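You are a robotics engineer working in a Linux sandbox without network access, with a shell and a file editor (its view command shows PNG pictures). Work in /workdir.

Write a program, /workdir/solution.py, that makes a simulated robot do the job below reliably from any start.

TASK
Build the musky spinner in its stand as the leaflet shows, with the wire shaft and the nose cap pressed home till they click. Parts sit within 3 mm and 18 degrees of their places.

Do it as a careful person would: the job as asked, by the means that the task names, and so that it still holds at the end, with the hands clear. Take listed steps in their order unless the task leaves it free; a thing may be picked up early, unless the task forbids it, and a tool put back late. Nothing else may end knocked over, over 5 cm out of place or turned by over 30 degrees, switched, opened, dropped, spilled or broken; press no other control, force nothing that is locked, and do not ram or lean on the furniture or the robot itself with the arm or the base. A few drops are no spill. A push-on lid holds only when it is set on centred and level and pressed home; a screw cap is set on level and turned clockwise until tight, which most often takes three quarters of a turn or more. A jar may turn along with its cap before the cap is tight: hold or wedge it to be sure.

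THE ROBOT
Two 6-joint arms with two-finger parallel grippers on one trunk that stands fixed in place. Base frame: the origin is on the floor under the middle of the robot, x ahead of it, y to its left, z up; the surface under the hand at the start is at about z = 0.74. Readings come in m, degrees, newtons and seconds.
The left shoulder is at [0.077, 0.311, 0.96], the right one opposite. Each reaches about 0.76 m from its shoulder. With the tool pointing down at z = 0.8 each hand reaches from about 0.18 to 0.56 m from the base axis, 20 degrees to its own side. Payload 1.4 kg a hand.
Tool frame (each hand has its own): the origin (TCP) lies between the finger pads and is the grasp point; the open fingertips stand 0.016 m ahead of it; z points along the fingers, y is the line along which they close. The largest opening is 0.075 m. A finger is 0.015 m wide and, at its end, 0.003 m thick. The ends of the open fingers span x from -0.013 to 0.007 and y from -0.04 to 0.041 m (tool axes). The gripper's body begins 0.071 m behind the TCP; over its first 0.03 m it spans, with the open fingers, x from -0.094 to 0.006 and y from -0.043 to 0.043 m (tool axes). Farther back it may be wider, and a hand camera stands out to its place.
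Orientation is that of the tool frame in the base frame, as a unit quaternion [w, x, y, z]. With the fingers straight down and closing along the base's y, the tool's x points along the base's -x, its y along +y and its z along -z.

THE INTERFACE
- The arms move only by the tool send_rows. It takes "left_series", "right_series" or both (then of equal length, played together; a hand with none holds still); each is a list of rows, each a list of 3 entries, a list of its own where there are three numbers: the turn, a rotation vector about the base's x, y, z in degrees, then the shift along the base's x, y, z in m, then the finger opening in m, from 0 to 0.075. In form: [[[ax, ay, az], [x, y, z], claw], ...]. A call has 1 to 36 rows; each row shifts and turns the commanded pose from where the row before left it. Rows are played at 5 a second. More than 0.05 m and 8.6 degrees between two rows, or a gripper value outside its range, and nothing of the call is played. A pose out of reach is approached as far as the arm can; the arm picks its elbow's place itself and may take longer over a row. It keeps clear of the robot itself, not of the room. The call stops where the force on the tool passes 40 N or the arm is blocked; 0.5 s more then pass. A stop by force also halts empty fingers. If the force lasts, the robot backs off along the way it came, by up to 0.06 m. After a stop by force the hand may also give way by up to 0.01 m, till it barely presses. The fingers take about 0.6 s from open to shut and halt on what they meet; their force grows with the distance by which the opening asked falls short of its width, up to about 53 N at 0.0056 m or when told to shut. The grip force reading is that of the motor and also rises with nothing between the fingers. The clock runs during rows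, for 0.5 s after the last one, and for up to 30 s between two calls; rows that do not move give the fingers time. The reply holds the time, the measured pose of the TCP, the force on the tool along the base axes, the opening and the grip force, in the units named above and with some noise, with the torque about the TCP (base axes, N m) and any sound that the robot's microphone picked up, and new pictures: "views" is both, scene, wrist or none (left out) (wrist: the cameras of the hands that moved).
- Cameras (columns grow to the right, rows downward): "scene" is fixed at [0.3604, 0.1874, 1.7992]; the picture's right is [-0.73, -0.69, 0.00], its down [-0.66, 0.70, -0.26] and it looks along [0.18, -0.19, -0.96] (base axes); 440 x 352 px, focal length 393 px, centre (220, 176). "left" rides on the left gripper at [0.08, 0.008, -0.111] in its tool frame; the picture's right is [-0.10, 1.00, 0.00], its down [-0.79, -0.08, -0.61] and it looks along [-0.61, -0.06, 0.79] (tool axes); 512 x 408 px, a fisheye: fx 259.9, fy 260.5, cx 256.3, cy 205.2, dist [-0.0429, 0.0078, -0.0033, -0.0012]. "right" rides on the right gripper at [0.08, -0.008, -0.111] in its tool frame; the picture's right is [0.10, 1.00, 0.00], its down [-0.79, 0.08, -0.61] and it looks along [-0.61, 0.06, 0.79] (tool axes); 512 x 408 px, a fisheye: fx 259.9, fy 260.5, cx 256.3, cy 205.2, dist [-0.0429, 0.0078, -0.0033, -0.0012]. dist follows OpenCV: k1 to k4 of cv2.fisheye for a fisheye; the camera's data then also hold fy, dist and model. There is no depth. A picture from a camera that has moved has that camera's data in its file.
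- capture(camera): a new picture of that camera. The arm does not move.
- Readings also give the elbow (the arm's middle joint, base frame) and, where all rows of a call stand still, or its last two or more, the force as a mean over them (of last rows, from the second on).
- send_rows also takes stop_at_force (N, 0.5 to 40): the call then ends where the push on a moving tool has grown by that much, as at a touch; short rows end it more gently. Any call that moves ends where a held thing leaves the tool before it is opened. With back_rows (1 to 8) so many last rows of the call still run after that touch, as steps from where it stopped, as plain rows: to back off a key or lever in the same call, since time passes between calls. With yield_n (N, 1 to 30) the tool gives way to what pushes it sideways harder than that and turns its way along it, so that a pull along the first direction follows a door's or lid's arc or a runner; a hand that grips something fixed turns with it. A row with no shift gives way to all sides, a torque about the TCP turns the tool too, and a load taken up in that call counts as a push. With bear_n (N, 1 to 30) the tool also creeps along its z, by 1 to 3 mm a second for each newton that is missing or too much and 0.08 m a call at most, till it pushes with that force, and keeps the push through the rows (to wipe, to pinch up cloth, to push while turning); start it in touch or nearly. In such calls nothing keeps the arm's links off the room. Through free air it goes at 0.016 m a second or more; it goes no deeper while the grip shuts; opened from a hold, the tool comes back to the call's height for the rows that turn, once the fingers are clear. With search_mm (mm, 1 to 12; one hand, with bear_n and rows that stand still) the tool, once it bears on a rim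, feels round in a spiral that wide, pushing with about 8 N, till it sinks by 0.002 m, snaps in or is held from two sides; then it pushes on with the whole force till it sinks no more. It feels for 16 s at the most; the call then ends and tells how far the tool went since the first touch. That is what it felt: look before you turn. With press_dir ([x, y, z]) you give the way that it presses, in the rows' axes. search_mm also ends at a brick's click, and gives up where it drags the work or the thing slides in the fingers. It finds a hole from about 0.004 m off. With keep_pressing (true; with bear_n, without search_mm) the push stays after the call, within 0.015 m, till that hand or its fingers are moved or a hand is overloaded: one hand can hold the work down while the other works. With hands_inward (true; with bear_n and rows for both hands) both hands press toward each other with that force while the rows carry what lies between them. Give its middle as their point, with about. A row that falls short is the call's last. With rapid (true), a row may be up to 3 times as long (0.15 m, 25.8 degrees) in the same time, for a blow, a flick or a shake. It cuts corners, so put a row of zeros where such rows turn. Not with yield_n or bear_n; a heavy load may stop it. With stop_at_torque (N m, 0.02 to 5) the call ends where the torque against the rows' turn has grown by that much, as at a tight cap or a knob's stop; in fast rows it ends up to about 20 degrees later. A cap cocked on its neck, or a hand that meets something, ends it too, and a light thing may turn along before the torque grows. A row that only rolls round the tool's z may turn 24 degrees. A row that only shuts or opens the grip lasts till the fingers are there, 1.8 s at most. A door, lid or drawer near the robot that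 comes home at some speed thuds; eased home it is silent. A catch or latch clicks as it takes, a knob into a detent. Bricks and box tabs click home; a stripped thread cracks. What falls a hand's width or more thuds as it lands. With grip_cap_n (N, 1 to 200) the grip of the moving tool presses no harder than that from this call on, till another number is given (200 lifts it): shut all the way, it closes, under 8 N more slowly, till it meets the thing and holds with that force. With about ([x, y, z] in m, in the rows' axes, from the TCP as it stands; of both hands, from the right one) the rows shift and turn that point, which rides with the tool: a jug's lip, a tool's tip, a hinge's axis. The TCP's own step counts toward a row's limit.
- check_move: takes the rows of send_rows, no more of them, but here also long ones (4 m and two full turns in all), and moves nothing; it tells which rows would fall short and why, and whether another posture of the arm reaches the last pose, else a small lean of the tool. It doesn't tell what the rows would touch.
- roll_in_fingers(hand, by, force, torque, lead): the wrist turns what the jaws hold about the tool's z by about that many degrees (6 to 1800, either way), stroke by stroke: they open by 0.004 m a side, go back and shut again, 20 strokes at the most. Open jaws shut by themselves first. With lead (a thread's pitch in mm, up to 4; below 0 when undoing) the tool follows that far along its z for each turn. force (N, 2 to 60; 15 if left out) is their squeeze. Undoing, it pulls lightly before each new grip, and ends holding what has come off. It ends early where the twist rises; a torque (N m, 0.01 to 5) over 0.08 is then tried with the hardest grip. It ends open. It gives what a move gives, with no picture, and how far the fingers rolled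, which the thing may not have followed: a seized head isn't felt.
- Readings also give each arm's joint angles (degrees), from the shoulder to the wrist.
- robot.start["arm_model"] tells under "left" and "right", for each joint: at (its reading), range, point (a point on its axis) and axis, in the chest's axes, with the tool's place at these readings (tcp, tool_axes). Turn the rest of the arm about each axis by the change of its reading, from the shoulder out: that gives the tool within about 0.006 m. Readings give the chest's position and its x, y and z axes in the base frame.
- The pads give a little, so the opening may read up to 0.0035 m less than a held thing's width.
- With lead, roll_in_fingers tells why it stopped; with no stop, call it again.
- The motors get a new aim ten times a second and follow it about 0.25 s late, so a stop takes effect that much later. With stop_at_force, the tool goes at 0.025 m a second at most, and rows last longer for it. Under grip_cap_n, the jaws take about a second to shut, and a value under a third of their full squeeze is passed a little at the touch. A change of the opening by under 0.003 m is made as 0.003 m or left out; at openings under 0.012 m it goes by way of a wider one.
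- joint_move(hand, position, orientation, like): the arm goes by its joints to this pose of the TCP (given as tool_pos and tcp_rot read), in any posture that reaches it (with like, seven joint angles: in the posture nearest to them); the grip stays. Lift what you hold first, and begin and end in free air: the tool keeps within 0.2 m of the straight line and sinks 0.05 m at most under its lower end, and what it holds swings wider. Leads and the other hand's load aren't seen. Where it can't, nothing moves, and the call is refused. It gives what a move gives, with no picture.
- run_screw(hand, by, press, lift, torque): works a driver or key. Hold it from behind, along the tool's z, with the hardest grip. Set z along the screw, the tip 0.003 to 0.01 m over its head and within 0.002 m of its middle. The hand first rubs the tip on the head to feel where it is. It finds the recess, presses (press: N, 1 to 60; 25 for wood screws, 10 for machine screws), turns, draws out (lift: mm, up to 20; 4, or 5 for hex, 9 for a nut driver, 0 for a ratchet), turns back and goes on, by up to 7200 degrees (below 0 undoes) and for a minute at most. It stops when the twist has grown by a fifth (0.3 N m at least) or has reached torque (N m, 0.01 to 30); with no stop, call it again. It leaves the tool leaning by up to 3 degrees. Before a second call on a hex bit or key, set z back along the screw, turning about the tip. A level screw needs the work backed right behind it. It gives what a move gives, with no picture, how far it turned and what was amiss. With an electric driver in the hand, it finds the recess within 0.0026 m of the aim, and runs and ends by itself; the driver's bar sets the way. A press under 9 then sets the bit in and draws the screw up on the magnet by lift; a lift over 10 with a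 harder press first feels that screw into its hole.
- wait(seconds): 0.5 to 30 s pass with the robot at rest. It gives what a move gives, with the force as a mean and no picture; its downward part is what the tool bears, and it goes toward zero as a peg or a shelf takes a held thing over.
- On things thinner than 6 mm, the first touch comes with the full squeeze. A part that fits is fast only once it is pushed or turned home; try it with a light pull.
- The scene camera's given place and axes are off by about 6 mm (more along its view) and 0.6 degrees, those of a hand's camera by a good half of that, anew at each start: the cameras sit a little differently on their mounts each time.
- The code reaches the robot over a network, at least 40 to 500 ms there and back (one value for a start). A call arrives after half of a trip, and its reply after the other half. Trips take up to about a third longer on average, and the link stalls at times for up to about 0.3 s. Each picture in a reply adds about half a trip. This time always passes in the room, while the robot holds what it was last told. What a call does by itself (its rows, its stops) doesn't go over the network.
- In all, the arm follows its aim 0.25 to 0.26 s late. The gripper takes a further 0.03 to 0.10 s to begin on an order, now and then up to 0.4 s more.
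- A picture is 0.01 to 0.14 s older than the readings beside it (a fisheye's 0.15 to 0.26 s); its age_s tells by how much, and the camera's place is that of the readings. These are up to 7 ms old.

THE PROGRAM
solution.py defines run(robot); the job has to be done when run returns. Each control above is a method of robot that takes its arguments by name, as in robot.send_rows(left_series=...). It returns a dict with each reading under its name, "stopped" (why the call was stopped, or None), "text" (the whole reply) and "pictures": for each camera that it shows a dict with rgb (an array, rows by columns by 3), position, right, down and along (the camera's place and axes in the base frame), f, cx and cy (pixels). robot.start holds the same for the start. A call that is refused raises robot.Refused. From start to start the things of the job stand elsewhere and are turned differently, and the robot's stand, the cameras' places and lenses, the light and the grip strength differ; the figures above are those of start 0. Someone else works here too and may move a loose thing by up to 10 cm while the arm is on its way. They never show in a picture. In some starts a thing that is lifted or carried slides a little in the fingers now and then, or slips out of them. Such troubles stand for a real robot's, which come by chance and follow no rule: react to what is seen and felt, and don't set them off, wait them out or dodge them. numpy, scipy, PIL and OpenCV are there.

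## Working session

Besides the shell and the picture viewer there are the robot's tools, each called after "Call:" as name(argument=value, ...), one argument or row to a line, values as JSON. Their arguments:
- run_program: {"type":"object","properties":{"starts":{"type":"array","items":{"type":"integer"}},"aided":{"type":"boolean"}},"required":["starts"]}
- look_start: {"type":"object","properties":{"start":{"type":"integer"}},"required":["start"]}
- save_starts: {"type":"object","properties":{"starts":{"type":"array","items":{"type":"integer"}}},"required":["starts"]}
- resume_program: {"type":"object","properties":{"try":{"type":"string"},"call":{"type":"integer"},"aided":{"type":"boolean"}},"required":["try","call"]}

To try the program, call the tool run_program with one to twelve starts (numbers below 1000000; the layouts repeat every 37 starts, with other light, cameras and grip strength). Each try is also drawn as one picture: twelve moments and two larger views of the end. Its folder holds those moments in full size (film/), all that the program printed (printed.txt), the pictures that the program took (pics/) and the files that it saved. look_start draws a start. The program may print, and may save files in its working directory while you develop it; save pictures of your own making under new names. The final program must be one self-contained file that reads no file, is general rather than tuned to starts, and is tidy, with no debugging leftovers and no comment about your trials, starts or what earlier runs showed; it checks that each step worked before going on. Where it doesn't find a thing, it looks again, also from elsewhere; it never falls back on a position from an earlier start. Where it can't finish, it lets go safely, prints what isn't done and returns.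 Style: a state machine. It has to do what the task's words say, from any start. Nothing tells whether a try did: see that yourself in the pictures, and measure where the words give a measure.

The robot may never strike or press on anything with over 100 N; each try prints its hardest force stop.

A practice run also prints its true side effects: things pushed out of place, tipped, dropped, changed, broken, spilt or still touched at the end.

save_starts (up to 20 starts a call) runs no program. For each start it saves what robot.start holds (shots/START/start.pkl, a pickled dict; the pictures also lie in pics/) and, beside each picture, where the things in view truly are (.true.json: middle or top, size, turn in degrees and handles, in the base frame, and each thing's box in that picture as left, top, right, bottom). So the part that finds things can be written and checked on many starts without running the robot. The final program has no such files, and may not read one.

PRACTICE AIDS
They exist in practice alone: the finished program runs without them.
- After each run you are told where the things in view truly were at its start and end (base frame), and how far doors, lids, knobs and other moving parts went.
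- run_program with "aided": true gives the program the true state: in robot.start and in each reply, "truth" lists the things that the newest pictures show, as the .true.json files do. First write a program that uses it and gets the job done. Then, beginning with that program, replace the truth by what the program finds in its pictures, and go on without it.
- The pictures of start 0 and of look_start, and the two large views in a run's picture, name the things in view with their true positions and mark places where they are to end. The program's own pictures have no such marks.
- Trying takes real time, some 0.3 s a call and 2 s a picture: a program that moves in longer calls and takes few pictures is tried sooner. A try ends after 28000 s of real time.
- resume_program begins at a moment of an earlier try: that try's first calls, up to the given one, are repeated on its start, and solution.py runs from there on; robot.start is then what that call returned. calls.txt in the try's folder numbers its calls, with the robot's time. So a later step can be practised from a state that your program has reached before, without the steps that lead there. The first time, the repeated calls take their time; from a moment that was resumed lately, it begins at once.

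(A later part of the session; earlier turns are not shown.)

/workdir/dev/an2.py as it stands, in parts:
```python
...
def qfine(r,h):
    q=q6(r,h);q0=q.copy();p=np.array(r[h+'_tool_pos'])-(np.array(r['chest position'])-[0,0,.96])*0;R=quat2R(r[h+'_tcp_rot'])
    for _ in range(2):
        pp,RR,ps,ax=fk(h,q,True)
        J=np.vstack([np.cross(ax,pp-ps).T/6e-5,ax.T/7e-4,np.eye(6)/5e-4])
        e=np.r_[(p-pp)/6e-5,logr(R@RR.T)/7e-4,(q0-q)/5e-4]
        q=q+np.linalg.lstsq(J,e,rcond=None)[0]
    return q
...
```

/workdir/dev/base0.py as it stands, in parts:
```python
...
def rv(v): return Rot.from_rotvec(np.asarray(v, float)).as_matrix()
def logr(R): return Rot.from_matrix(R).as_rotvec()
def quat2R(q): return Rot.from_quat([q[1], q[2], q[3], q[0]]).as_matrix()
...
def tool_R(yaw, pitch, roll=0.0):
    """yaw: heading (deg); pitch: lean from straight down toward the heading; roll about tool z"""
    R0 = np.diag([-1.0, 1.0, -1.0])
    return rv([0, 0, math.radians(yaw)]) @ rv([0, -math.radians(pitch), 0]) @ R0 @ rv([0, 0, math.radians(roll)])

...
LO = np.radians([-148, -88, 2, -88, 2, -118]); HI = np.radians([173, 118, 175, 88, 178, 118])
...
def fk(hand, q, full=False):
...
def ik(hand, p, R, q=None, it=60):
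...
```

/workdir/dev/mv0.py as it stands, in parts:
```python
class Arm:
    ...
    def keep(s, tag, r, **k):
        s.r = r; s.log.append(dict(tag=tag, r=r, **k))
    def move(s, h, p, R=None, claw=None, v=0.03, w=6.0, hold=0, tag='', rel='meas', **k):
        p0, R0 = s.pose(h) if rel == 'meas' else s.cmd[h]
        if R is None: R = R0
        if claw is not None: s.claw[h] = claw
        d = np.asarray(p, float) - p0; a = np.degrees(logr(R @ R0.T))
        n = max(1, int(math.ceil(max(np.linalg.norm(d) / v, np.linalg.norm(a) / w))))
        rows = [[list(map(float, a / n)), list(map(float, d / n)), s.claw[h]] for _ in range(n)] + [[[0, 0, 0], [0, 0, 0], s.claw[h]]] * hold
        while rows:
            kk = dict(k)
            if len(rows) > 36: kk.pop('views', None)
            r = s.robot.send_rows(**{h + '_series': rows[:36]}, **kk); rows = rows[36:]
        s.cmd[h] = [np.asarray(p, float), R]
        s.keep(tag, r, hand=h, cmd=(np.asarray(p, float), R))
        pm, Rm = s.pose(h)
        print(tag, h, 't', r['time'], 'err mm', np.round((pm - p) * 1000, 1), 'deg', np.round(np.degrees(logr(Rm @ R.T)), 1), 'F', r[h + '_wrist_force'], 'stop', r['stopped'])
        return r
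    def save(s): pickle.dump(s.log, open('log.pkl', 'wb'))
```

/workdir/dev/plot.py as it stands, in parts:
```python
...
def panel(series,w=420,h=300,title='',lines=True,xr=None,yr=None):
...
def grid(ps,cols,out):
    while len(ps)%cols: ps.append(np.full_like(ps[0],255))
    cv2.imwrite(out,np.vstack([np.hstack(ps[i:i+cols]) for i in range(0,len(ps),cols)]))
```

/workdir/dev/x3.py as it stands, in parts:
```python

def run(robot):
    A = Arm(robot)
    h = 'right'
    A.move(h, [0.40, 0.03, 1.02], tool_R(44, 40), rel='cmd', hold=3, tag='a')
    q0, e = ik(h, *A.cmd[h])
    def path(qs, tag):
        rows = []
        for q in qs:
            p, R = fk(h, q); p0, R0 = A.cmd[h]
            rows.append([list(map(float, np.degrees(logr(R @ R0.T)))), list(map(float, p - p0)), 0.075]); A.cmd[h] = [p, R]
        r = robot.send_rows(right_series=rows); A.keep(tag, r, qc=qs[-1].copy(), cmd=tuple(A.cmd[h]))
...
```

```bash
cd /workdir; cat > dev/an3.py <<'E'
import sys,glob; sys.path.insert(0,'dev')
from an2 import *
L=pickle.load(open(sorted(glob.glob('runs/*/log.pkl'))[-1],'rb'));ps=[]
for j in (3,1,2):
    S=[l for l in L if l['tag']=='f%d'%j]
    c=np.degrees([l['qc'] for l in S]);m=np.degrees([qfine(l['r'],'right') for l in S]);c0=c[-1]
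    ps.append(panel([(c[:,j]-c0[j],m[:,k]-c0[k]) for k in [j]+[k for k in (1,2,3) if k!=j]],title='j%d'%j,w=560,h=420))
grid(ps,3,'pics/a.png')
for l in L:
    if l['tag'] in ('rep1','rep3','shift','dith','ev0','ev'):
        r=l['r'];print(l['tag'],np.degrees(qfine(r,'right')-l['qc']),np.round((np.array(r['right_tool_pos'])-l['cmd'][0])*1000,1))
E
python3 dev/an3.py
```

```text
Traceback (most recent call last):
  File "/workdir/dev/an3.py", line 6, in <module>
    c=np.degrees([l['qc'] for l in S]);m=np.degrees([qfine(l['r'],'right') for l in S]);c0=c[-1]
                                                                                           ~^^^^
IndexError: index -1 is out of bounds for axis 0 with size 0
```

View /workdir/pics/a.png

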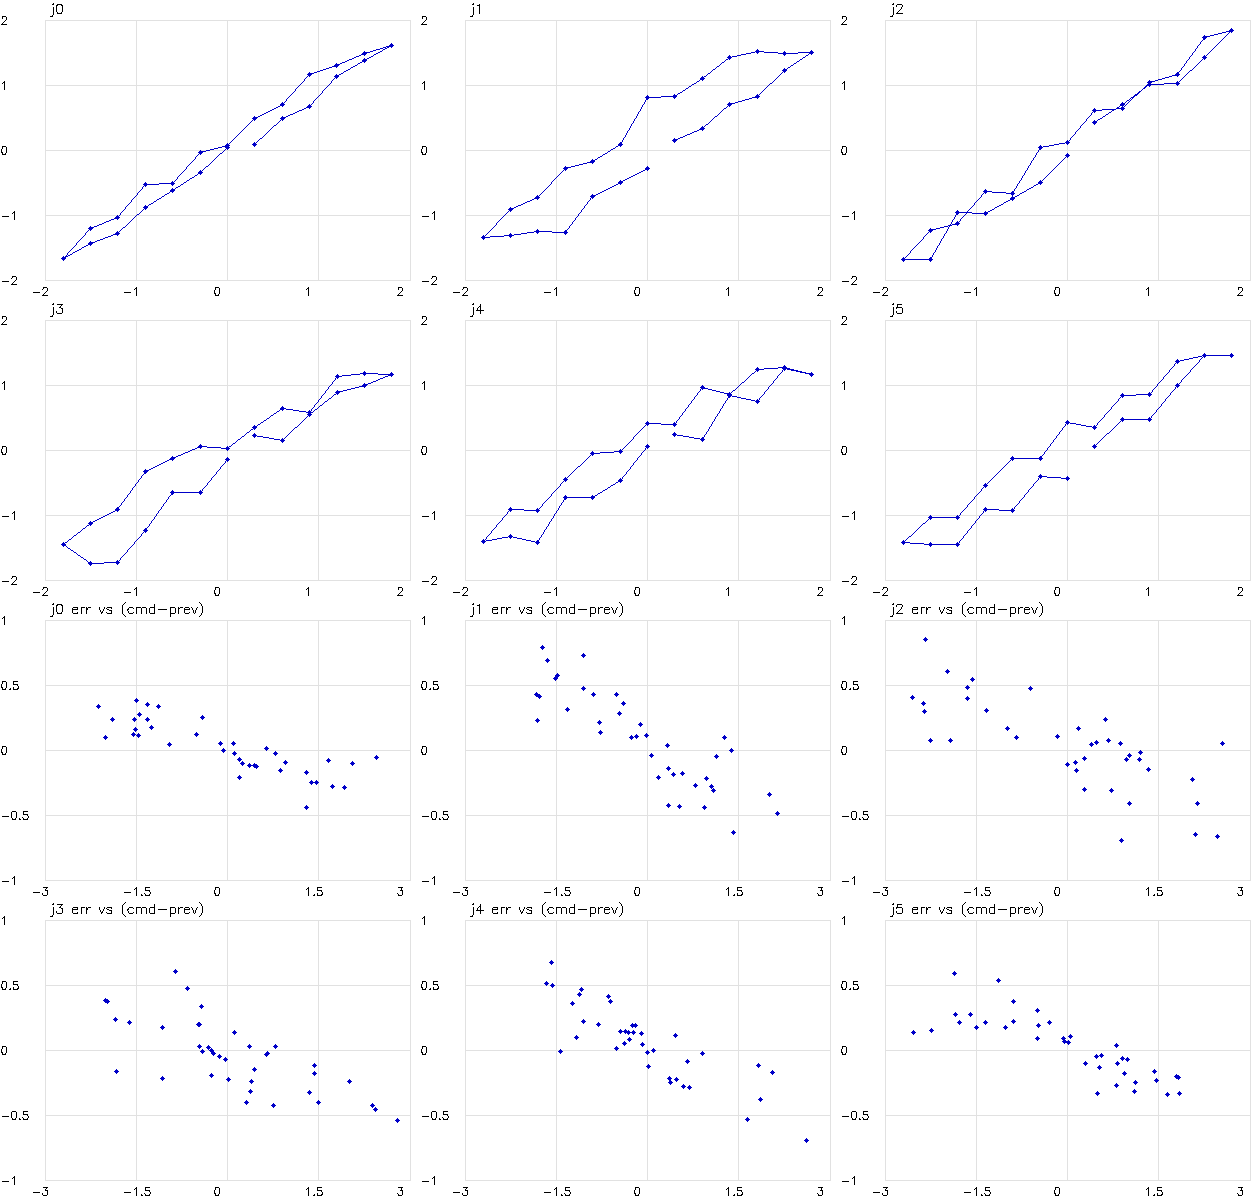

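```bash
cd /workdir; sed -i 's/path(\[q0 + d \* 3, q0 + d \* 3, q0\], .ev0.)/path([q0 + d * 1.5, q0 + d * 1.5, q0], "ev0")/' dev/x3.py; cat >> dev/mv0.py <<'E'

def guarded(f):
    def run(robot):
        A = Arm(robot)
        try: f(robot, A)
        finally: A.save()
    return run
E
sed -i 's/^def run(robot):/@guarded\ndef run(robot, A):/; /^    A = Arm(robot)/d' dev/x3.py; cat dev/base0.py dev/mv0.py dev/x3.py > solution.py
```

```text
(no output)
```

Call:
run_program(
  starts=[1],
)

```text
start 1: the program ran to its end; ended at 236 s after 197 calls; force stops 0; side effects: none; picture: runs/006_start1/film.png
truly, at the start (base frame, m): wire stand middle [0.476, -0.031, 0.78], turned 92.0 degrees; silicone skirt middle [0.446, 0.266, 0.773], turned -154.0 degrees; bullet weight middle [0.396, 0.154, 0.774], turned -91.0 degrees; glass bead middle [0.38, -0.106, 0.769], turned -91.0 degrees; brass body middle [0.418, 0.223, 0.776], turned -91.0 degrees; glass bead middle [0.378, -0.176, 0.769], turned -91.0 degrees; large twin spoon middle [0.587, -0.205, 0.775], turned -117.0 degrees; glass bead middle [0.45, -0.107, 0.769], turned -91.0 degrees; glass bead middle [0.448, -0.177, 0.769], turned -91.0 degrees; small twin spoon middle [0.419, 0.152, 0.76], turned -171.0 degrees; wire shaft middle [0.576, 0.145, 0.865], turned -91.0 degrees; nose cap middle [0.476, 0.162, 0.776], turned -91.0 degrees; teal t-shirt middle [0.476, 0.464, 0.779], its own corners (two of the hem, then the upper outer ends) [[0.471, 0.383, 0.746], [0.453, 0.459, 0.745], [0.574, 0.481, 0.745], [0.403, 0.403, 0.747]], the middle of its top edge [0.529, 0.556, 0.746], 17% lying open; shallow basket middle [0.486, 0.455, 0.78], turned 0.0 degrees; spinner kit board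 middle [0.483, 0.022, 0.77], turned -91.0 degrees; folded teal t-shirt middle [0.482, -0.402, 0.792], turned -90.0 degrees
truly, at the end (base frame, m): wire stand middle [0.476, -0.031, 0.78], turned 92.0 degrees; silicone skirt middle [0.446, 0.266, 0.773], turned -154.0 degrees; bullet weight middle [0.396, 0.154, 0.774], turned -91.0 degrees; glass bead middle [0.38, -0.106, 0.769], turned -91.0 degrees; brass body middle [0.418, 0.223, 0.776], turned -91.0 degrees; glass bead middle [0.378, -0.176, 0.769], turned -91.0 degrees; large twin spoon middle [0.587, -0.205, 0.775], turned -117.0 degrees; glass bead middle [0.45, -0.107, 0.769], turned -91.0 degrees; glass bead middle [0.448, -0.177, 0.769], turned -91.0 degrees; small twin spoon middle [0.419, 0.152, 0.76], turned -171.0 degrees; wire shaft middle [0.576, 0.145, 0.865], turned -91.0 degrees; nose cap middle [0.476, 0.162, 0.776], turned -91.0 degrees; teal t-shirt middle [0.476, 0.464, 0.779], its own corners (two of the hem, then the upper outer ends) [[0.471, 0.383, 0.746], [0.453, 0.459, 0.745], [0.574, 0.481, 0.745], [0.403, 0.403, 0.747]], the middle of its top edge [0.529, 0.556, 0.746], 17% lying open; spinner kit board middle [0.483, 0.022, 0.77], turned -91.0 degrees; shallow basket middle [0.486, 0.455, 0.78], turned 0.0 degrees
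a right t 3.2 err mm [ 0.3 -3.3 -1.7] deg [-0.4  0.4 -0.5] F [-0.8, -0.7, -0.8] stop None
```

```bash
cd /workdir; python3 dev/an3.py
```

```text
rep1 [ 0.46 -0.41 -0.18 -0.31  0.6   0.55] [-0.8  2.7  5.1]
rep1 [ 0.3  -0.25 -0.45 -0.45  0.52  0.28] [1.2 2.8 5.9]
rep1 [ 0.24 -0.61  0.51 -0.2   0.19  0.37] [-2.3  0.1  2. ]
rep1 [ 0.2  -1.02  0.92 -0.78  0.09  0.07] [-1.9  0.1  3.7]
rep1 [ 0.36 -0.53  0.22 -0.41  0.27  0.1 ] [-1.5  1.8  3.6]
rep1 [ 0.04 -1.08  1.22 -1.21 -0.21  0.07] [-1.2  0.2  3.2]
rep1 [-0.04 -0.61  0.23 -0.6  -0.03  0.19] [0.6 0.5 4.6]
rep1 [ 0.32 -0.5   0.3  -1.01  0.29  0.46] [0.1 3.1 4.2]
rep1 [ 0.13 -0.59  0.46 -0.78  0.17  0.18] [0.  1.  3.3]
rep1 [ 0.3  -0.14 -0.78  0.02  0.29  0.18] [0.4 2.9 6.2]
rep3 [ 0.25 -0.42 -0.03 -0.47  0.29  0.16] [0.  1.9 4.5]
rep3 [ 0.09 -0.49 -0.13 -0.36  0.23 -0.02] [0.8 0.9 5.5]
rep3 [-0.12 -0.82  0.94 -0.9  -0.13  0.19] [-0.2 -0.8  2.3]
rep3 [-0.15 -0.03 -0.16 -0.38 -0.13  0.14] [1.9 0.7 2.1]
rep3 [-0.04 -0.45 -0.28 -0.28  0.05  0.29] [1.2 0.8 6. ]
rep3 [-0.05 -0.79  0.44 -0.61  0.09  0.28] [ 0.3 -0.4  4.7]
rep3 [-0.04 -0.83  0.53 -0.79  0.18  0.26] [ 0.6 -0.3  4.8]
rep3 [-0.26 -0.44 -0.06 -0.26 -0.1  -0.11] [ 1.8 -0.9  4.5]
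rep3 [-0.15 -0.32 -0.3  -0.23  0.07 -0.03] [2.1 0.  5. ]
rep3 [-0.28 -0.44  0.21 -0.43 -0.09 -0.01] [ 1.7 -1.2  3. ]
shift [-0.16 -0.29 -0.75  0.02 -0.02 -0.03] [2.4 0.5 7.2]
shift [-0.09  0.01 -1.04  0.27  0.17  0.01] [2.6 0.8 6.1]
shift [-0.02 -0.06 -1.3   0.42 -0.02  0.48] [1.7 2.1 8.1]
shift [ 0.01 -0.17 -1.05  0.25  0.06  0.23] [1.6 1.8 7.7]
shift [-0.38 -0.37 -0.46 -0.16 -0.34 -0.41] [ 2.9 -0.6  6.3]
shift [ 0.2  -0.7  -0.   -0.31  0.34  0.28] [-0.3  0.9  6.2]
shift [-0.1  -0.22 -0.39 -0.61 -0.1   0.35] [2.6 2.2 5.5]
shift [ 0.31 -0.65 -0.12 -0.26  0.22  0.44] [-1.1  2.2  6.5]
shift [ 0.46 -0.43 -0.47 -0.19  0.42  0.6 ] [-0.8  3.5  6.8]
shift [ 0.61 -0.36 -0.13 -0.55  0.43  0.51] [-1.4  4.5  4.8]
dith [ 0.12  0.21 -0.29  0.31 -0.14  0.08] [-1.   1.  -0.5]
dith [-0.12  0.04 -0.01 -0.09 -0.17  0.08] [ 0.5 -0.1 -0.1]
dith [-0.35 -0.24  0.4  -0.06 -0.32 -0.09] [ 0.5 -2.4 -0.6]
dith [-0.23 -0.12  0.58 -0.2  -0.34 -0.22] [-0.2 -1.7 -2.4]
dith [-0.32 -0.15  0.6  -0.29 -0.17 -0.12] [ 0.7 -2.3 -2.1]
dith [-0.25 -0.26  0.51 -0.03 -0.23 -0.06] [-0.3 -2.3 -1.2]
dith [-0.42 -0.03  0.12 -0.02 -0.32 -0.26] [ 1.6 -2.2 -0.5]
dith [-0.33  0.41 -0.38  0.42 -0.41 -0.33] [ 1.4 -1.1 -1.6]
dith [-0.22  0.45 -0.36  0.12 -0.17 -0.03] [ 1.8 -0.3 -1.5]
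dith [-0.34 -0.25  0.    0.3  -0.44 -0.2 ] [ 0.1 -2.2  1.4]
dith [-0.5  -0.37  0.66  0.03 -0.45 -0.23] [ 0.1 -4.  -1.4]
dith [-0.38 -0.31  0.48 -0.07 -0.3  -0.24] [ 0.5 -2.9 -0.5]
dith [-0.25  0.19 -0.5   0.5  -0.1  -0.2 ] [ 1.3 -1.4  0.7]
dith [-0.19  0.1  -0.05  0.31 -0.14 -0.23] [ 0.3 -1.6 -1.1]
dith [-0.08 -0.06  0.01  0.18 -0.37 -0.15] [-0.7 -0.4  0. ]
dith [-0.41  0.5  -0.71  0.51 -0.41 -0.28] [ 2.4 -1.  -0.4]
ev0 [-0.33 -0.05 -0.88 -0.17 -0.21 -0.25] [4.1 0.7 6.5]
ev [-0.32  0.07 -0.66 -0.2  -0.12 -0.24] [3.8 0.3 4.1]
ev [-0.32  0.08 -0.65 -0.2  -0.12 -0.24] [3.8 0.3 4. ]
ev [-0.33  0.07 -0.59 -0.21 -0.13 -0.24] [3.8 0.1 3.8]
ev0 [-0.04  0.25 -1.53  0.26 -0.22  0.05] [2.8 3.2 7.4]
ev [-0.05  0.49 -1.44  0.34 -0.12  0.1 ] [2.8 2.8 4.7]
ev [-0.05  0.5  -1.43  0.34 -0.12  0.1 ] [2.8 2.8 4.6]
ev [-0.06  0.54 -1.49  0.4  -0.12  0.06] [2.9 2.7 4.5]
ev0 [-0.05  0.25 -1.6   0.38 -0.01 -0.05] [3.2 2.6 7.7]
ev [-0.06  0.2  -1.46  0.31 -0.01  0.07] [3.  2.4 7.2]
ev [-0.04  0.21 -1.45  0.31 -0.01  0.07] [2.9 2.5 7.1]
ev [-0.05  0.24 -1.46  0.33 -0.02  0.01] [2.9 2.4 6.9]
ev0 [ 0.05  0.91 -2.63  0.85 -0.01  0.28] [4.  4.9 8. ]
ev [ 0.06  0.89 -2.64  0.9   0.06  0.28] [4.1 4.7 8.1]
ev [ 0.06  0.9  -2.63  0.9   0.06  0.28] [4.1 4.7 8. ]
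ev [ 0.04  0.91 -2.6   0.91  0.08  0.28] [4.1 4.5 7.8]
ev0 [ 0.02  0.43 -2.27  0.83  0.01  0.03] [3.3 3.4 9.6]
ev [ 0.04  0.41 -2.26  0.83  0.11  0.04] [3.4 3.3 9.7]
ev [ 0.03  0.41 -2.25  0.83  0.11  0.04] [3.4 3.2 9.6]
ev [ 0.02  0.43 -2.21  0.83  0.1   0.04] [3.4 3.1 9.3]
ev0 [ 0.05  0.59 -2.37  0.69 -0.11  0.17] [3.5 4.7 9.3]
ev [ 0.07  0.59 -2.38  0.7  -0.01  0.18] [3.6 4.6 9.3]
ev [ 0.07  0.6  -2.37  0.7  -0.01  0.18] [3.6 4.6 9.2]
ev [ 0.03  0.58 -2.3   0.68 -0.08  0.17] [3.6 4.4 8.9]
```

View /workdir/pics/a.png

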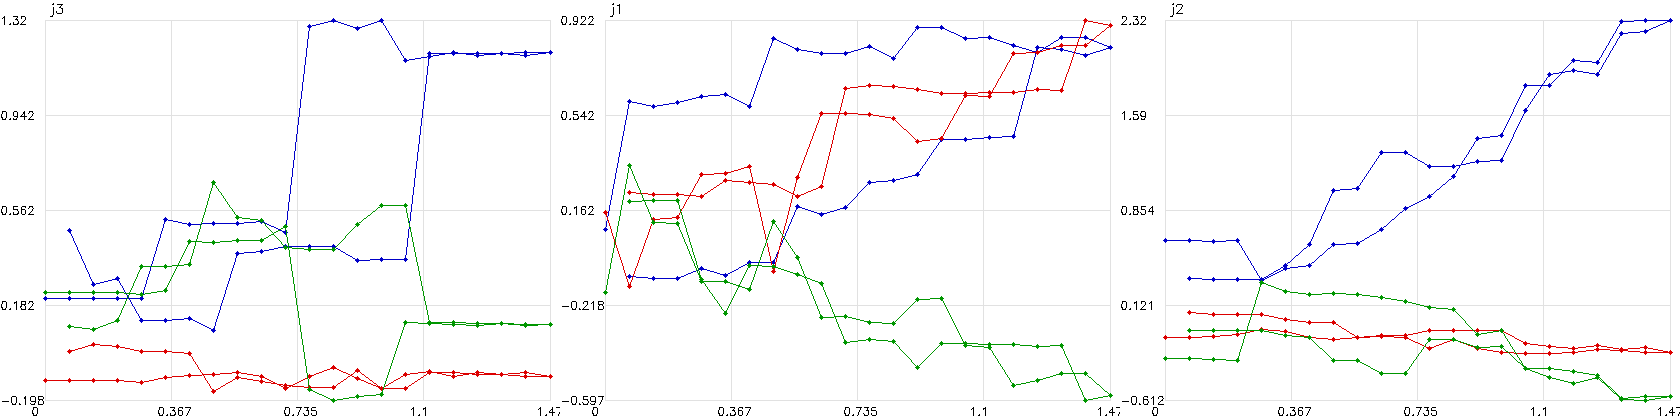

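```bash
cd /workdir; cat > dev/an3b.py <<'E'
import sys,glob; sys.path.insert(0,'dev')
from an2 import *
L=pickle.load(open(sorted(glob.glob('runs/*/log.pkl'))[-1],'rb'))
print(np.degrees(L[1]['qc']))
for l in L[-24:-12]+[l for l in L if l['tag']=='rep1'][:5]:
    r=l['r'];print(l['tag'],r['time'],r['right_joint angles'],r['right_wrist_force'],r['right_torque'],[x for x in r['text'].split('\n')[17:] if 'chest' not in x and 'allow' not in x])
E
python3 dev/an3b.py
```

```text
[44.17 18.02 80.88 41.17 90.11  0.13]
ev0 195.5 [43.8, 18.0, 0.0, 80.0, 40.9, 89.9, -0.1] [2.6, 3.8, 2.2] [0.0, 0.0, -0.05] []
ev 196.6 [43.8, 18.1, 0.0, 80.2, 40.9, 90.0, -0.1] [0.3, 0.7, 0.5] [-0.01, -0.04, -0.01] ['right_joint angles: [43.8, 18.1, 0.0, 80.2, 40.9, 90.0, -0.1]', 'right_elbow: [0.1341, -0.2291, 1.2112]']
ev 197.7 [43.8, 18.1, 0.0, 80.2, 40.9, 90.0, -0.1] [0.1, 0.8, 0.8] [0.01, -0.05, -0.01] ['right_joint angles: [43.8, 18.1, 0.0, 80.2, 40.9, 90.0, -0.1]', 'right_elbow: [0.1341, -0.2291, 1.2112]']
ev 201.3 [43.8, 18.1, 0.0, 80.3, 40.9, 90.0, -0.1] [-0.1, -0.1, 0.1] [-0.01, -0.01, -0.02] ['right_joint angles: [43.8, 18.1, 0.0, 80.3, 40.9, 90.0, -0.1]', 'right_elbow: [0.1341, -0.2291, 1.2112]']
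ev0 202.5 [44.1, 18.3, 0.0, 79.3, 41.3, 89.9, 0.2] [2.2, 3.1, 2.3] [-0.02, 0.04, -0.08] []
ev 203.6 [44.1, 18.5, 0.0, 79.4, 41.4, 90.0, 0.2] [0.1, 0.1, -0.5] [-0.01, -0.02, 0.02] ['right_joint angles: [44.1, 18.5, 0.0, 79.4, 41.4, 90.0, 0.2]', 'right_elbow: [0.135, -0.228, 1.2098]']
ev 204.7 [44.1, 18.5, 0.0, 79.4, 41.4, 90.0, 0.2] [-0.9, 1.0, 0.3] [0.02, -0.05, -0.03] ['right_joint angles: [44.1, 18.5, 0.0, 79.4, 41.4, 90.0, 0.2]', 'right_elbow: [0.135, -0.228, 1.2098]']
ev 208.2 [44.1, 18.6, 0.0, 79.4, 41.5, 90.0, 0.2] [-1.1, -1.1, 0.3] [0.01, -0.01, -0.02] ['right_joint angles: [44.1, 18.6, 0.0, 79.4, 41.5, 90.0, 0.2]', 'right_elbow: [0.135, -0.228, 1.2098]']
ev0 209.4 [44.1, 18.3, 0.0, 79.3, 41.5, 90.1, 0.1] [-2.1, -1.3, -0.3] [0.04, -0.02, -0.07] []
ev 210.5 [44.1, 18.2, 0.0, 79.4, 41.4, 90.1, 0.2] [-0.1, 0.2, -0.1] [0.0, 0.01, -0.06] ['right_joint angles: [44.1, 18.2, 0.0, 79.4, 41.4, 90.1, 0.2]', 'right_elbow: [0.1341, -0.229, 1.211]']
ev 211.6 [44.1, 18.2, 0.0, 79.4, 41.4, 90.1, 0.2] [0.5, -0.4, 0.4] [0.01, 0.0, 0.0] ['right_joint angles: [44.1, 18.2, 0.0, 79.4, 41.4, 90.1, 0.2]', 'right_elbow: [0.1341, -0.229, 1.211]']
ev 215.2 [44.1, 18.3, 0.0, 79.4, 41.4, 90.1, 0.1] [-0.1, -0.8, 0.0] [-0.01, -0.01, 0.01] ['right_joint angles: [44.1, 18.3, 0.0, 79.4, 41.4, 90.1, 0.1]', 'right_elbow: [0.1338, -0.2279, 1.2111]']
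rep1 104.4 [44.6, 17.6, 0.0, 80.7, 40.8, 90.7, 0.7] [1.2, 1.9, 1.8] [0.0, 0.02, -0.02] []
rep1 105.6 [44.5, 17.8, 0.0, 80.4, 40.6, 90.6, 0.4] [-0.9, 1.0, 2.3] [0.02, -0.01, -0.03] []
rep1 106.8 [44.4, 17.4, 0.0, 81.4, 40.9, 90.3, 0.5] [-2.5, -2.3, -2.2] [0.03, -0.04, -0.05] []
rep1 108.1 [44.4, 17.0, 0.0, 81.8, 40.3, 90.2, 0.2] [-2.5, -2.7, -1.2] [0.04, -0.03, 0.06] []
rep1 109.3 [44.5, 17.5, 0.0, 81.1, 40.7, 90.4, 0.2] [-0.7, -0.3, -0.7] [0.06, -0.06, 0.0] []
```

```bash
cd /workdir; cat > dev/x4.py <<'E'

@guarded
def run(robot, A):
    h = 'right'
    A.move(h, [0.40, 0.03, 1.02], tool_R(44, 40), rel='cmd', hold=3, tag='a')
    def rows(rs, tag):
        for a, d in rs:
            A.cmd[h] = [A.cmd[h][0] + np.array(d), rv(np.radians(a)) @ A.cmd[h][1]]
        r = robot.send_rows(right_series=[[list(map(float, a)), list(map(float, d)), 0.075] for a, d in rs]); A.keep(tag, r, cmd=tuple(A.cmd[h]))
    Z = (0, 0, 0)
    for k in range(16): rows([(Z, (0, 0, .02)), (Z, Z), (Z, (0, 0, -.02))], 'updown')
    for k in range(8): rows([(Z, (0, 0, -.02)), (Z, Z), (Z, (0, 0, .02))], 'downup')
    for k in range(8): rows([(Z, (0, 0, .02))] + [(Z, Z)] * 2 + [(Z, (0, 0, -.004))] * 5 + [(Z, Z)] * 3, 'updown_slow')
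    for k in range(3): rows([(Z, (0, .0004, 0))] * 30, 'y.4')
    rows([(Z, (0, -.036, 0))], 'back')
    for k in range(6): rows([(Z, (0, .00004, 0))] * 36, 'y.04')
    rows([(Z, (0, -.00864, 0))], 'back')
    for k in range(4): rows([((0, 0, .04), Z)] * 36, 'r.04')
    rows([((0, 0, -5.76), Z)], 'back')
    for k in range(24): rows([(Z, (0, 0, -.0005))], 'z-.5')
    for k in range(24): rows([(Z, (.00035, .00035, 0))], 'rad.5')
    for k in range(24): rows([(Z, (-.00035, .00035, 0))], 'tan.5')
E
cat dev/base0.py dev/mv0.py dev/x4.py > solution.py; cat > dev/an4.py <<'E'
import sys,glob,itertools; sys.path.insert(0,'dev')
from an2 import *
L=pickle.load(open(sorted(glob.glob('runs/*/log.pkl'))[-1],'rb'))
H=rv([0,0,-np.radians(44)])
for tag,g in itertools.groupby(L,key=lambda l:l['tag']):
    g=list(g);E=np.array([np.r_[H@(np.array(l['r']['right_tool_pos'])-l['cmd'][0])*1000,H@np.degrees(logr(quat2R(l['r']['right_tcp_rot'])@l['cmd'][1].T))] for l in g])
    if len(g)<7: print(tag,' | '.join(' '.join('%.1f'%x for x in e) for e in E));continue
    print(tag)
    for i,n in ((0,'rad'),(1,'tan'),(2,'z'),(4,'pit')): print('  ',n,' '.join('%.1f'%x for x in E[:,i]))
E
```

```text
(no output)
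```

Call:
run_program(
  starts=[1],
)

```text
start 1: the program ran to its end; ended at 211 s after 121 calls; force stops 0; side effects: none; picture: runs/007_start1/film.png
truly, at the start (base frame, m): wire stand middle [0.476, -0.031, 0.78], turned 92.0 degrees; silicone skirt middle [0.446, 0.266, 0.773], turned -154.0 degrees; bullet weight middle [0.396, 0.154, 0.774], turned -91.0 degrees; glass bead middle [0.38, -0.106, 0.769], turned -91.0 degrees; brass body middle [0.418, 0.223, 0.776], turned -91.0 degrees; glass bead middle [0.378, -0.176, 0.769], turned -91.0 degrees; large twin spoon middle [0.587, -0.205, 0.775], turned -117.0 degrees; glass bead middle [0.45, -0.107, 0.769], turned -91.0 degrees; glass bead middle [0.448, -0.177, 0.769], turned -91.0 degrees; small twin spoon middle [0.419, 0.152, 0.76], turned -171.0 degrees; wire shaft middle [0.576, 0.145, 0.865], turned -91.0 degrees; nose cap middle [0.476, 0.162, 0.776], turned -91.0 degrees; teal t-shirt middle [0.476, 0.464, 0.779], its own corners (two of the hem, then the upper outer ends) [[0.471, 0.383, 0.746], [0.453, 0.459, 0.745], [0.574, 0.481, 0.745], [0.403, 0.403, 0.747]], the middle of its top edge [0.529, 0.556, 0.746], 17% lying open; shallow basket middle [0.486, 0.455, 0.78], turned 0.0 degrees; spinner kit board middle [0.483, 0.022, 0.77], turned -91.0 degrees; folded teal t-shirt middle [0.482, -0.402, 0.792], turned -90.0 degrees
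truly, at the end (base frame, m): wire stand middle [0.476, -0.031, 0.78], turned 92.0 degrees; silicone skirt middle [0.446, 0.266, 0.773], turned -154.0 degrees; bullet weight middle [0.396, 0.154, 0.774], turned -91.0 degrees; glass bead middle [0.38, -0.106, 0.769], turned -91.0 degrees; brass body middle [0.418, 0.223, 0.776], turned -91.0 degrees; glass bead middle [0.378, -0.176, 0.769], turned -91.0 degrees; large twin spoon middle [0.587, -0.205, 0.775], turned -117.0 degrees; glass bead middle [0.45, -0.107, 0.769], turned -91.0 degrees; glass bead middle [0.448, -0.177, 0.769], turned -91.0 degrees; small twin spoon middle [0.419, 0.152, 0.76], turned -171.0 degrees; wire shaft middle [0.576, 0.145, 0.865], turned -91.0 degrees; nose cap middle [0.476, 0.162, 0.776], turned -91.0 degrees; spinner kit board middle [0.483, 0.022, 0.77], turned -91.0 degrees; teal t-shirt middle [0.476, 0.464, 0.779], its own corners (two of the hem, then the upper outer ends) [[0.471, 0.383, 0.746], [0.453, 0.459, 0.745], [0.574, 0.481, 0.745], [0.403, 0.403, 0.747]], the middle of its top edge [0.529, 0.556, 0.746], 17% lying open; shallow basket middle [0.486, 0.455, 0.78], turned 0.0 degrees
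a right t 3.2 err mm [ 0.3 -3.3 -1.7] deg [-0.4  0.4 -0.5] F [-0.8, -0.7, -0.8] stop None
```

```bash
cd /workdir; python3 dev/an4.py
```

```text
a -2.1 -2.6 -1.7 0.0 0.6 -0.5
updown
   rad -0.3 -0.1 -2.4 -1.1 -1.3 -0.8 -0.5 -0.1 1.3 0.5 -1.5 -0.5 1.0 -0.8 -0.1 -0.5
   tan -1.0 -1.1 -0.5 0.1 -1.2 -0.2 0.2 -0.4 0.5 -1.7 -0.4 0.8 0.7 0.2 0.4 0.6
   z -2.9 -1.8 -2.7 -1.8 -0.3 3.2 0.5 0.9 -0.6 -2.7 -2.9 -1.1 0.9 -2.7 -1.0 -0.7
   pit 0.5 0.3 0.6 0.3 0.3 0.0 0.4 0.3 0.2 0.4 0.6 0.3 0.0 0.5 0.3 0.3
downup
   rad 2.2 1.0 -0.3 0.3 -0.8 1.9 0.9 -0.7
   tan 2.2 1.3 0.1 -0.6 -0.2 -1.2 -1.6 -0.6
   z 0.1 -2.0 -4.1 -3.1 -2.5 2.3 1.8 -3.3
   pit -0.3 0.0 0.2 0.1 0.2 -0.5 -0.3 0.3
updown_slow
   rad -0.8 -0.3 -0.6 -0.6 -0.8 -1.3 -0.9 -2.5
   tan -0.4 -0.9 -0.4 -0.9 -0.7 -0.3 -0.5 -0.8
   z -0.4 -1.0 0.1 0.4 -1.2 -1.9 -0.9 -3.6
   pit 0.3 0.3 0.5 0.3 0.5 0.5 0.3 0.5
y.4 -1.9 -2.0 0.9 -0.0 -0.2 0.2 | -0.3 -1.3 1.6 0.1 -0.3 0.2 | -0.5 -1.3 1.9 0.0 -0.2 0.1
back 0.6 1.5 -1.8 -0.1 0.5 -0.1
y.04 -0.6 -0.0 -2.3 -0.1 0.6 -0.1 | -1.9 -1.2 -2.2 -0.1 0.6 -0.1 | -3.0 -2.4 -2.3 -0.1 0.6 -0.1 | -4.1 -3.5 -2.3 -0.1 0.6 -0.1 | -5.2 -4.5 -2.3 -0.1 0.6 -0.1 | -6.3 -5.7 -2.3 -0.1 0.6 -0.1
back -5.6 -4.5 -1.6 -0.1 0.3 -0.2
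r.04 -6.7 -5.5 -2.7 -0.1 0.3 -0.2 | -6.0 -5.1 -0.6 0.2 0.1 -0.2 | -6.4 -5.6 -0.7 -0.1 0.1 -0.1 | -6.5 -6.4 0.0 -0.2 -0.0 -0.2
back -6.3 -7.3 -0.1 -0.2 0.2 -0.1
z-.5
   rad -6.4 -6.4 -6.7 -6.8 -6.7 -6.2 -6.5 -6.5 -6.5 -6.5 -6.5 -6.3 -6.5 -6.4 -6.3 -5.9 -5.9 -6.1 -6.4 -6.3 -6.5 -6.5 -6.5 -6.5
   tan -7.2 -7.0 -7.0 -6.9 -6.8 -6.8 -5.6 -5.6 -5.7 -5.8 -6.6 -5.6 -6.1 -6.3 -6.4 -6.4 -6.4 -6.2 -6.1 -6.1 -6.3 -6.3 -6.3 -6.3
   z 0.0 -0.4 -0.3 -1.8 -1.4 -0.7 -0.6 -1.6 -1.2 -0.7 -0.1 -0.8 -0.7 -1.3 -0.8 -0.3 0.2 -0.8 -1.3 -0.9 -1.5 -2.2 -1.8 -1.3
   pit 0.2 0.2 0.2 0.3 0.3 0.2 0.2 0.2 0.3 0.3 0.3 0.2 0.3 0.3 0.3 0.2 0.2 0.2 0.3 0.3 0.3 0.3 0.3 0.3
rad.5
   rad -7.0 -7.5 -7.9 -7.8 -8.1 -8.5 -9.0 -7.9 -8.3 -7.4 -7.9 -8.4 -8.7 -7.8 -8.2 -7.7 -8.2 -7.8 -8.2 -8.7 -9.2 -8.6 -8.6 -8.5
   tan -6.3 -6.2 -6.2 -6.5 -6.3 -6.1 -6.1 -6.0 -5.9 -6.1 -6.1 -6.6 -5.6 -5.4 -5.6 -6.8 -6.3 -5.7 -6.0 -6.0 -6.0 -6.2 -6.2 -6.1
   z -1.3 -1.3 -1.3 -0.4 -0.6 -0.6 -0.5 0.7 0.8 1.4 1.4 0.8 0.7 1.1 1.1 0.9 1.0 0.9 1.1 1.1 1.2 1.5 1.2 1.3
   pit 0.3 0.4 0.3 0.2 0.2 0.2 0.2 -0.1 -0.1 -0.2 -0.2 -0.1 -0.1 -0.2 -0.2 -0.2 -0.2 -0.2 -0.3 -0.3 -0.3 -0.3 -0.3 -0.3
tan.5
   rad -8.2 -8.2 -8.2 -8.1 -8.1 -8.1 -8.1 -8.1 -8.1 -8.1 -8.1 -8.1 -8.1 -8.1 -8.0 -7.6 -7.7 -7.8 -7.8 -7.8 -7.8 -7.8 -7.7 -7.8
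   tan -7.0 -6.9 -6.8 -6.9 -7.4 -7.9 -8.1 -7.1 -7.6 -8.1 -8.4 -7.9 -8.3 -8.8 -8.3 -8.9 -9.3 -8.8 -8.0 -8.5 -7.7 -8.2 -8.6 -9.0
   z 0.3 0.8 0.6 0.6 0.6 0.6 0.5 0.5 0.5 0.5 0.5 0.4 0.4 0.4 0.5 0.1 0.4 0.1 0.3 0.3 0.2 0.2 0.2 0.2
   pit -0.1 -0.3 -0.3 -0.3 -0.3 -0.3 -0.3 -0.2 -0.2 -0.2 -0.2 -0.2 -0.2 -0.2 -0.2 -0.2 -0.2 -0.2 -0.1 -0.1 -0.1 -0.1 -0.1 -0.0
```

```bash
cd /workdir
cat > dev/kitgeo.py <<'E'
import json,numpy as np
np.set_printoptions(precision=4,suppress=True)
def things(i):
    d=[]
    for c in ('scene','right','left'):
        for t in json.load(open(f'/workdir/shots/{i}/pics/000_{c}.true.json'))['things']:
            if not any(u['name']==t['name'] and u['centre']==t['centre'] for u in d): d.append(t)
    return d
if __name__=='__main__':
  allp=[]
  for i in range(37):
    d=things(i);g=lambda n:[t for t in d if t['name']==n]
    if not g('spinner kit board') or len(g('glass bead'))<4 or not g('nose cap') or not g('brass body') or not g('bullet weight'): continue
    B=g('spinner kit board')[0];c=np.array(B['centre'][:2])
    beads=sorted([np.array(t['centre'][:2]) for t in g('glass bead')],key=lambda p:(p[0]-c[0]>-0.06,p[1]))
    P=np.array(beads+[np.array(g(n)[0]['centre'][:2]) for n in ('bullet weight','brass body','nose cap','wire shaft')])-c
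    allp.append((np.radians(B['yaw']+90),P))
  R=lambda a:np.array([[np.cos(a),-np.sin(a)],[np.sin(a),np.cos(a)]])
  M=np.mean([P@R(a) for a,P in allp],0)
  for it in range(3):
    Q=[]
    for a,P in allp:
        Pc=P-P.mean(0);Mc=M-M.mean(0);a2=np.arctan2((Mc[:,0]*Pc[:,1]-Mc[:,1]*Pc[:,0]).sum(),(Mc*Pc).sum());Q.append(P@R(a2))
    M=np.mean(Q,0)
  print(len(allp));print(np.c_[M,np.std(Q,0)])
E
python3 dev/kitgeo.py
python3 - <<'E'
import re
s=open('/workdir/dev/mv0.py').read()
s=s.replace("rows = [[list(map(float, a / n)), list(map(float, d / n)), s.claw[h]] for _ in range(n)]","D = np.round(np.outer(np.arange(n + 1) / n, d), 4); p = p0 + D[-1]\n        rows = [[list(map(float, a / n)), list(map(float, D[i + 1] - D[i])), s.claw[h]] for i in range(n)]")
s=s.replace("rel='meas', **k","rel='cmd', **k").replace("        print(tag, h, 't'","        if r['stopped'] or np.linalg.norm(pm - p) > 0.008: print(tag, h, 't'")
open('/workdir/dev/mv0.py','w').write(s)
E
cat > dev/x5.py <<'E'

@guarded
def run(robot, A):
    rng = np.random.default_rng(1)
    A.keep('start', robot.start)
    home = {'left': [0.27, 0.46, 1.0], 'right': [0.27, -0.46, 1.0]}
    for h, o, s in (('right', 'left', -1), ('left', 'right', 1)):
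        A.move(o, home[o], tool_R(-35 * s, 10), tag='park')
        def head(p): return math.degrees(math.atan2(p[1] - .3 * s, p[0] - .06))
        n = 0
        while n < 18:
            p = np.array([rng.uniform(.26, .46), rng.uniform(-.2, .12) if s < 0 else rng.uniform(0.0, .33), rng.uniform(.87, 1.02)])
            R = tool_R(np.clip(head(p) + rng.uniform(-45, 45), -60, 60), rng.uniform(-5, 40), rng.uniform(-25, 25))
            q, e = ik(h, p, R)
            if e > 1e-4 or (q - LO).min() < .08 or (HI - q).min() < .08: continue
            A.move(h, p, R, views='wrist', hold=2, tag='cal'); n += 1
        p = np.array([.33, .13 * s + .05, .93]); R = tool_R(head(p), 20)
        q0, e = ik(h, p, R); A.move(h, p, R)
        for d in ([3, 0, 0, 0, 3, 3], [-3, 0, 0, 0, -3, -3], [0, 3, 3, 3, 0, 0], [0, -3, -3, -3, 0, 0]):
            A.move(h, *fk(h, q0 + np.radians(d)))
            A.move(h, p, R, v=0.005, w=1, hold=2, views='wrist', tag='hys')
        p = np.array([.36, .3 * s, 1.05]); R = tool_R(0, 65)
        for c in (0.075, 0.04, 0.014, 0.0):
            A.move(h, p, R, claw=c, hold=5, views='wrist', tag='fing')
        A.move(h, p, R, claw=0.075, hold=3)
E
cat dev/base0.py dev/mv0.py dev/x5.py > solution.py
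```

```text
25
[[-0.1001 -0.2     0.0003  0.0004]
 [-0.1002 -0.13    0.0004  0.0003]
 [-0.0301 -0.2001  0.0003  0.0005]
 [-0.0302 -0.1301  0.0004  0.0005]
 [-0.0903  0.1299  0.0003  0.0003]
 [-0.0703  0.2     0.0003  0.0004]
 [-0.0102  0.1402  0.0004  0.0004]
 [ 0.0898  0.1251  0.0004  0.0004]]
```

Call:
run_program(
  starts=[0,5,7],
)

```text
start 0: the program ran to its end; ended at 168 s after 66 calls; force stops 0; side effects: none; picture: runs/008_start0/film.png
truly, at the start (base frame, m): wire stand middle [0.464, 0.029, 0.78], turned 106.0 degrees; silicone skirt middle [0.463, 0.35, 0.773], turned 39.0 degrees; bullet weight middle [0.45, 0.201, 0.774], turned -87.0 degrees; glass bead middle [0.455, -0.059, 0.769], turned -87.0 degrees; brass body middle [0.466, 0.272, 0.776], turned -87.0 degrees; glass bead middle [0.459, -0.129, 0.769], turned -87.0 degrees; large twin spoon middle [0.712, -0.172, 0.77], turned 167.0 degrees; glass bead middle [0.525, -0.055, 0.769], turned -87.0 degrees; glass bead middle [0.529, -0.125, 0.769], turned -87.0 degrees; small twin spoon middle [0.492, 0.128, 0.76], turned -110.0 degrees; wire shaft middle [0.63, 0.206, 0.865], turned -87.0 degrees; nose cap middle [0.53, 0.216, 0.776], turned -87.0 degrees; teal t-shirt middle [0.526, 0.514, 0.779], its own corners (two of the hem, then the upper outer ends) [[0.521, 0.434, 0.746], [0.503, 0.509, 0.745], [0.624, 0.531, 0.745], [0.453, 0.453, 0.747]], the middle of its top edge [0.579, 0.606, 0.746], 17% lying open; shallow basket middle [0.536, 0.505, 0.78], turned 0.0 degrees; folded teal t-shirt middle [0.532, -0.352, 0.792], turned -90.0 degrees; spinner kit board middle [0.548, 0.076, 0.77], turned -87.0 degrees
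truly, at the end (base frame, m): wire stand middle [0.464, 0.029, 0.78], turned 106.0 degrees; silicone skirt middle [0.463, 0.35, 0.773], turned 39.0 degrees; bullet weight middle [0.45, 0.201, 0.774], turned -87.0 degrees; glass bead middle [0.455, -0.059, 0.769], turned -87.0 degrees; brass body middle [0.466, 0.272, 0.776], turned -87.0 degrees; glass bead middle [0.459, -0.129, 0.769], turned -87.0 degrees; large twin spoon middle [0.712, -0.172, 0.77], turned 167.0 degrees; glass bead middle [0.525, -0.055, 0.769], turned -87.0 degrees; glass bead middle [0.529, -0.125, 0.769], turned -87.0 degrees; small twin spoon middle [0.492, 0.128, 0.76], turned -110.0 degrees; wire shaft middle [0.63, 0.206, 0.865], turned -87.0 degrees; nose cap middle [0.53, 0.216, 0.776], turned -87.0 degrees; folded teal t-shirt middle [0.532, -0.352, 0.792], turned -90.0 degrees; folded teal t-shirt middle [0.537, -0.357, 0.771], turned -89.0 degrees; teal t-shirt middle [0.526, 0.514, 0.779], its own corners (two of the hem, then the upper outer ends) [[0.521, 0.434, 0.746], [0.503, 0.509, 0.745], [0.624, 0.531, 0.745], [0.453, 0.453, 0.747]], the middle of its top edge [0.579, 0.606, 0.746], 17% lying open; folded teal t-shirt middle [0.539, -0.353, 0.75], turned -91.0 degrees

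start 5: the program ran to its end; ended at 167 s after 66 calls; force stops 0; side effects: none; picture: runs/008_start5/film.png
truly, at the start (base frame, m): wire stand middle [0.531, 0.079, 0.78], turned 13.0 degrees; silicone skirt middle [0.551, 0.258, 0.773], turned -78.0 degrees; bullet weight middle [0.461, 0.203, 0.774], turned -89.0 degrees; glass bead middle [0.456, -0.057, 0.769], turned -89.0 degrees; brass body middle [0.48, 0.273, 0.776], turned -89.0 degrees; glass bead middle [0.457, -0.127, 0.769], turned -89.0 degrees; large twin spoon middle [0.592, -0.113, 0.775], turned -28.0 degrees; glass bead middle [0.526, -0.056, 0.769], turned -89.0 degrees; glass bead middle [0.527, -0.126, 0.769], turned -89.0 degrees; small twin spoon middle [0.655, 0.139, 0.76], turned 23.0 degrees; wire shaft middle [0.641, 0.201, 0.865], turned -89.0 degrees; nose cap middle [0.541, 0.215, 0.776], turned -89.0 degrees; teal t-shirt middle [0.526, 0.514, 0.779], its own corners (two of the hem, then the upper outer ends) [[0.521, 0.434, 0.746], [0.503, 0.509, 0.745], [0.624, 0.531, 0.745], [0.453, 0.453, 0.747]], the middle of its top edge [0.579, 0.606, 0.746], 17% lying open; shallow basket middle [0.536, 0.505, 0.78], turned 0.0 degrees; folded teal t-shirt middle [0.532, -0.352, 0.792], turned -90.0 degrees; folded teal t-shirt middle [0.537, -0.357, 0.771], turned -89.0 degrees
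truly, at the end (base frame, m): wire stand middle [0.531, 0.079, 0.78], turned 13.0 degrees; silicone skirt middle [0.551, 0.258, 0.773], turned -78.0 degrees; bullet weight middle [0.461, 0.203, 0.774], turned -89.0 degrees; glass bead middle [0.456, -0.057, 0.769], turned -89.0 degrees; brass body middle [0.48, 0.273, 0.776], turned -89.0 degrees; glass bead middle [0.457, -0.127, 0.769], turned -89.0 degrees; large twin spoon middle [0.592, -0.113, 0.775], turned -28.0 degrees; glass bead middle [0.526, -0.056, 0.769], turned -89.0 degrees; glass bead middle [0.527, -0.126, 0.769], turned -89.0 degrees; small twin spoon middle [0.655, 0.139, 0.76], turned 23.0 degrees; wire shaft middle [0.641, 0.201, 0.865], turned -89.0 degrees; nose cap middle [0.541, 0.215, 0.776], turned -89.0 degrees; folded teal t-shirt middle [0.532, -0.352, 0.792], turned -90.0 degrees; folded teal t-shirt middle [0.537, -0.357, 0.771], turned -89.0 degrees; folded teal t-shirt middle [0.539, -0.353, 0.75], turned -91.0 degrees; teal t-shirt middle [0.526, 0.514, 0.779], its own corners (two of the hem, then the upper outer ends) [[0.521, 0.434, 0.746], [0.503, 0.509, 0.745], [0.624, 0.531, 0.745], [0.453, 0.453, 0.747]], the middle of its top edge [0.579, 0.606, 0.746], 17% lying open

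start 7: the program ran to its end; ended at 169 s after 66 calls; force stops 0; side effects: none; picture: runs/008_start7/film.png
truly, at the start (base frame, m): wire stand middle [0.458, 0.115, 0.78], turned -35.0 degrees; silicone skirt middle [0.597, 0.305, 0.773], turned -64.0 degrees; bullet weight middle [0.452, 0.221, 0.774], turned -91.0 degrees; glass bead middle [0.439, -0.039, 0.769], turned -91.0 degrees; brass body middle [0.473, 0.29, 0.776], turned -91.0 degrees; glass bead middle [0.438, -0.109, 0.769], turned -91.0 degrees; large twin spoon middle [0.54, -0.158, 0.775], turned 14.0 degrees; glass bead middle [0.509, -0.04, 0.769], turned -91.0 degrees; glass bead middle [0.508, -0.11, 0.769], turned -91.0 degrees; small twin spoon middle [0.615, 0.102, 0.76], turned 90.0 degrees; wire shaft middle [0.632, 0.213, 0.865], turned -91.0 degrees; nose cap middle [0.533, 0.23, 0.776], turned -91.0 degrees; teal t-shirt middle [0.526, 0.514, 0.779], its own corners (two of the hem, then the upper outer ends) [[0.521, 0.434, 0.746], [0.503, 0.509, 0.745], [0.624, 0.531, 0.745], [0.453, 0.453, 0.747]], the middle of its top edge [0.579, 0.606, 0.746], 17% lying open; shallow basket middle [0.536, 0.505, 0.78], turned 0.0 degrees; folded teal t-shirt middle [0.532, -0.352, 0.792], turned -90.0 degrees; folded teal t-shirt middle [0.537, -0.357, 0.771], turned -89.0 degrees
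truly, at the end (base frame, m): wire stand middle [0.458, 0.115, 0.78], turned -35.0 degrees; silicone skirt middle [0.597, 0.305, 0.773], turned -64.0 degrees; bullet weight middle [0.452, 0.221, 0.774], turned -91.0 degrees; glass bead middle [0.439, -0.039, 0.769], turned -91.0 degrees; brass body middle [0.473, 0.29, 0.776], turned -91.0 degrees; glass bead middle [0.438, -0.109, 0.769], turned -91.0 degrees; large twin spoon middle [0.54, -0.158, 0.775], turned 14.0 degrees; glass bead middle [0.509, -0.04, 0.769], turned -91.0 degrees; glass bead middle [0.508, -0.11, 0.769], turned -91.0 degrees; small twin spoon middle [0.615, 0.102, 0.76], turned 90.0 degrees; wire shaft middle [0.632, 0.213, 0.865], turned -91.0 degrees; nose cap middle [0.533, 0.23, 0.776], turned -91.0 degrees; folded teal t-shirt middle [0.532, -0.352, 0.792], turned -90.0 degrees; folded teal t-shirt middle [0.537, -0.357, 0.771], turned -89.0 degrees; folded teal t-shirt middle [0.539, -0.353, 0.75], turned -91.0 degrees; teal t-shirt middle [0.526, 0.514, 0.779], its own corners (two of the hem, then the upper outer ends) [[0.521, 0.434, 0.746], [0.503, 0.509, 0.745], [0.624, 0.531, 0.745], [0.453, 0.453, 0.747]], the middle of its top edge [0.579, 0.606, 0.746], 17% lying open
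```

```bash
cd /workdir; ls runs
```

```text
003_start0
004_start0
005_start1
006_start1
007_start1
008_start0
008_start5
008_start7
```

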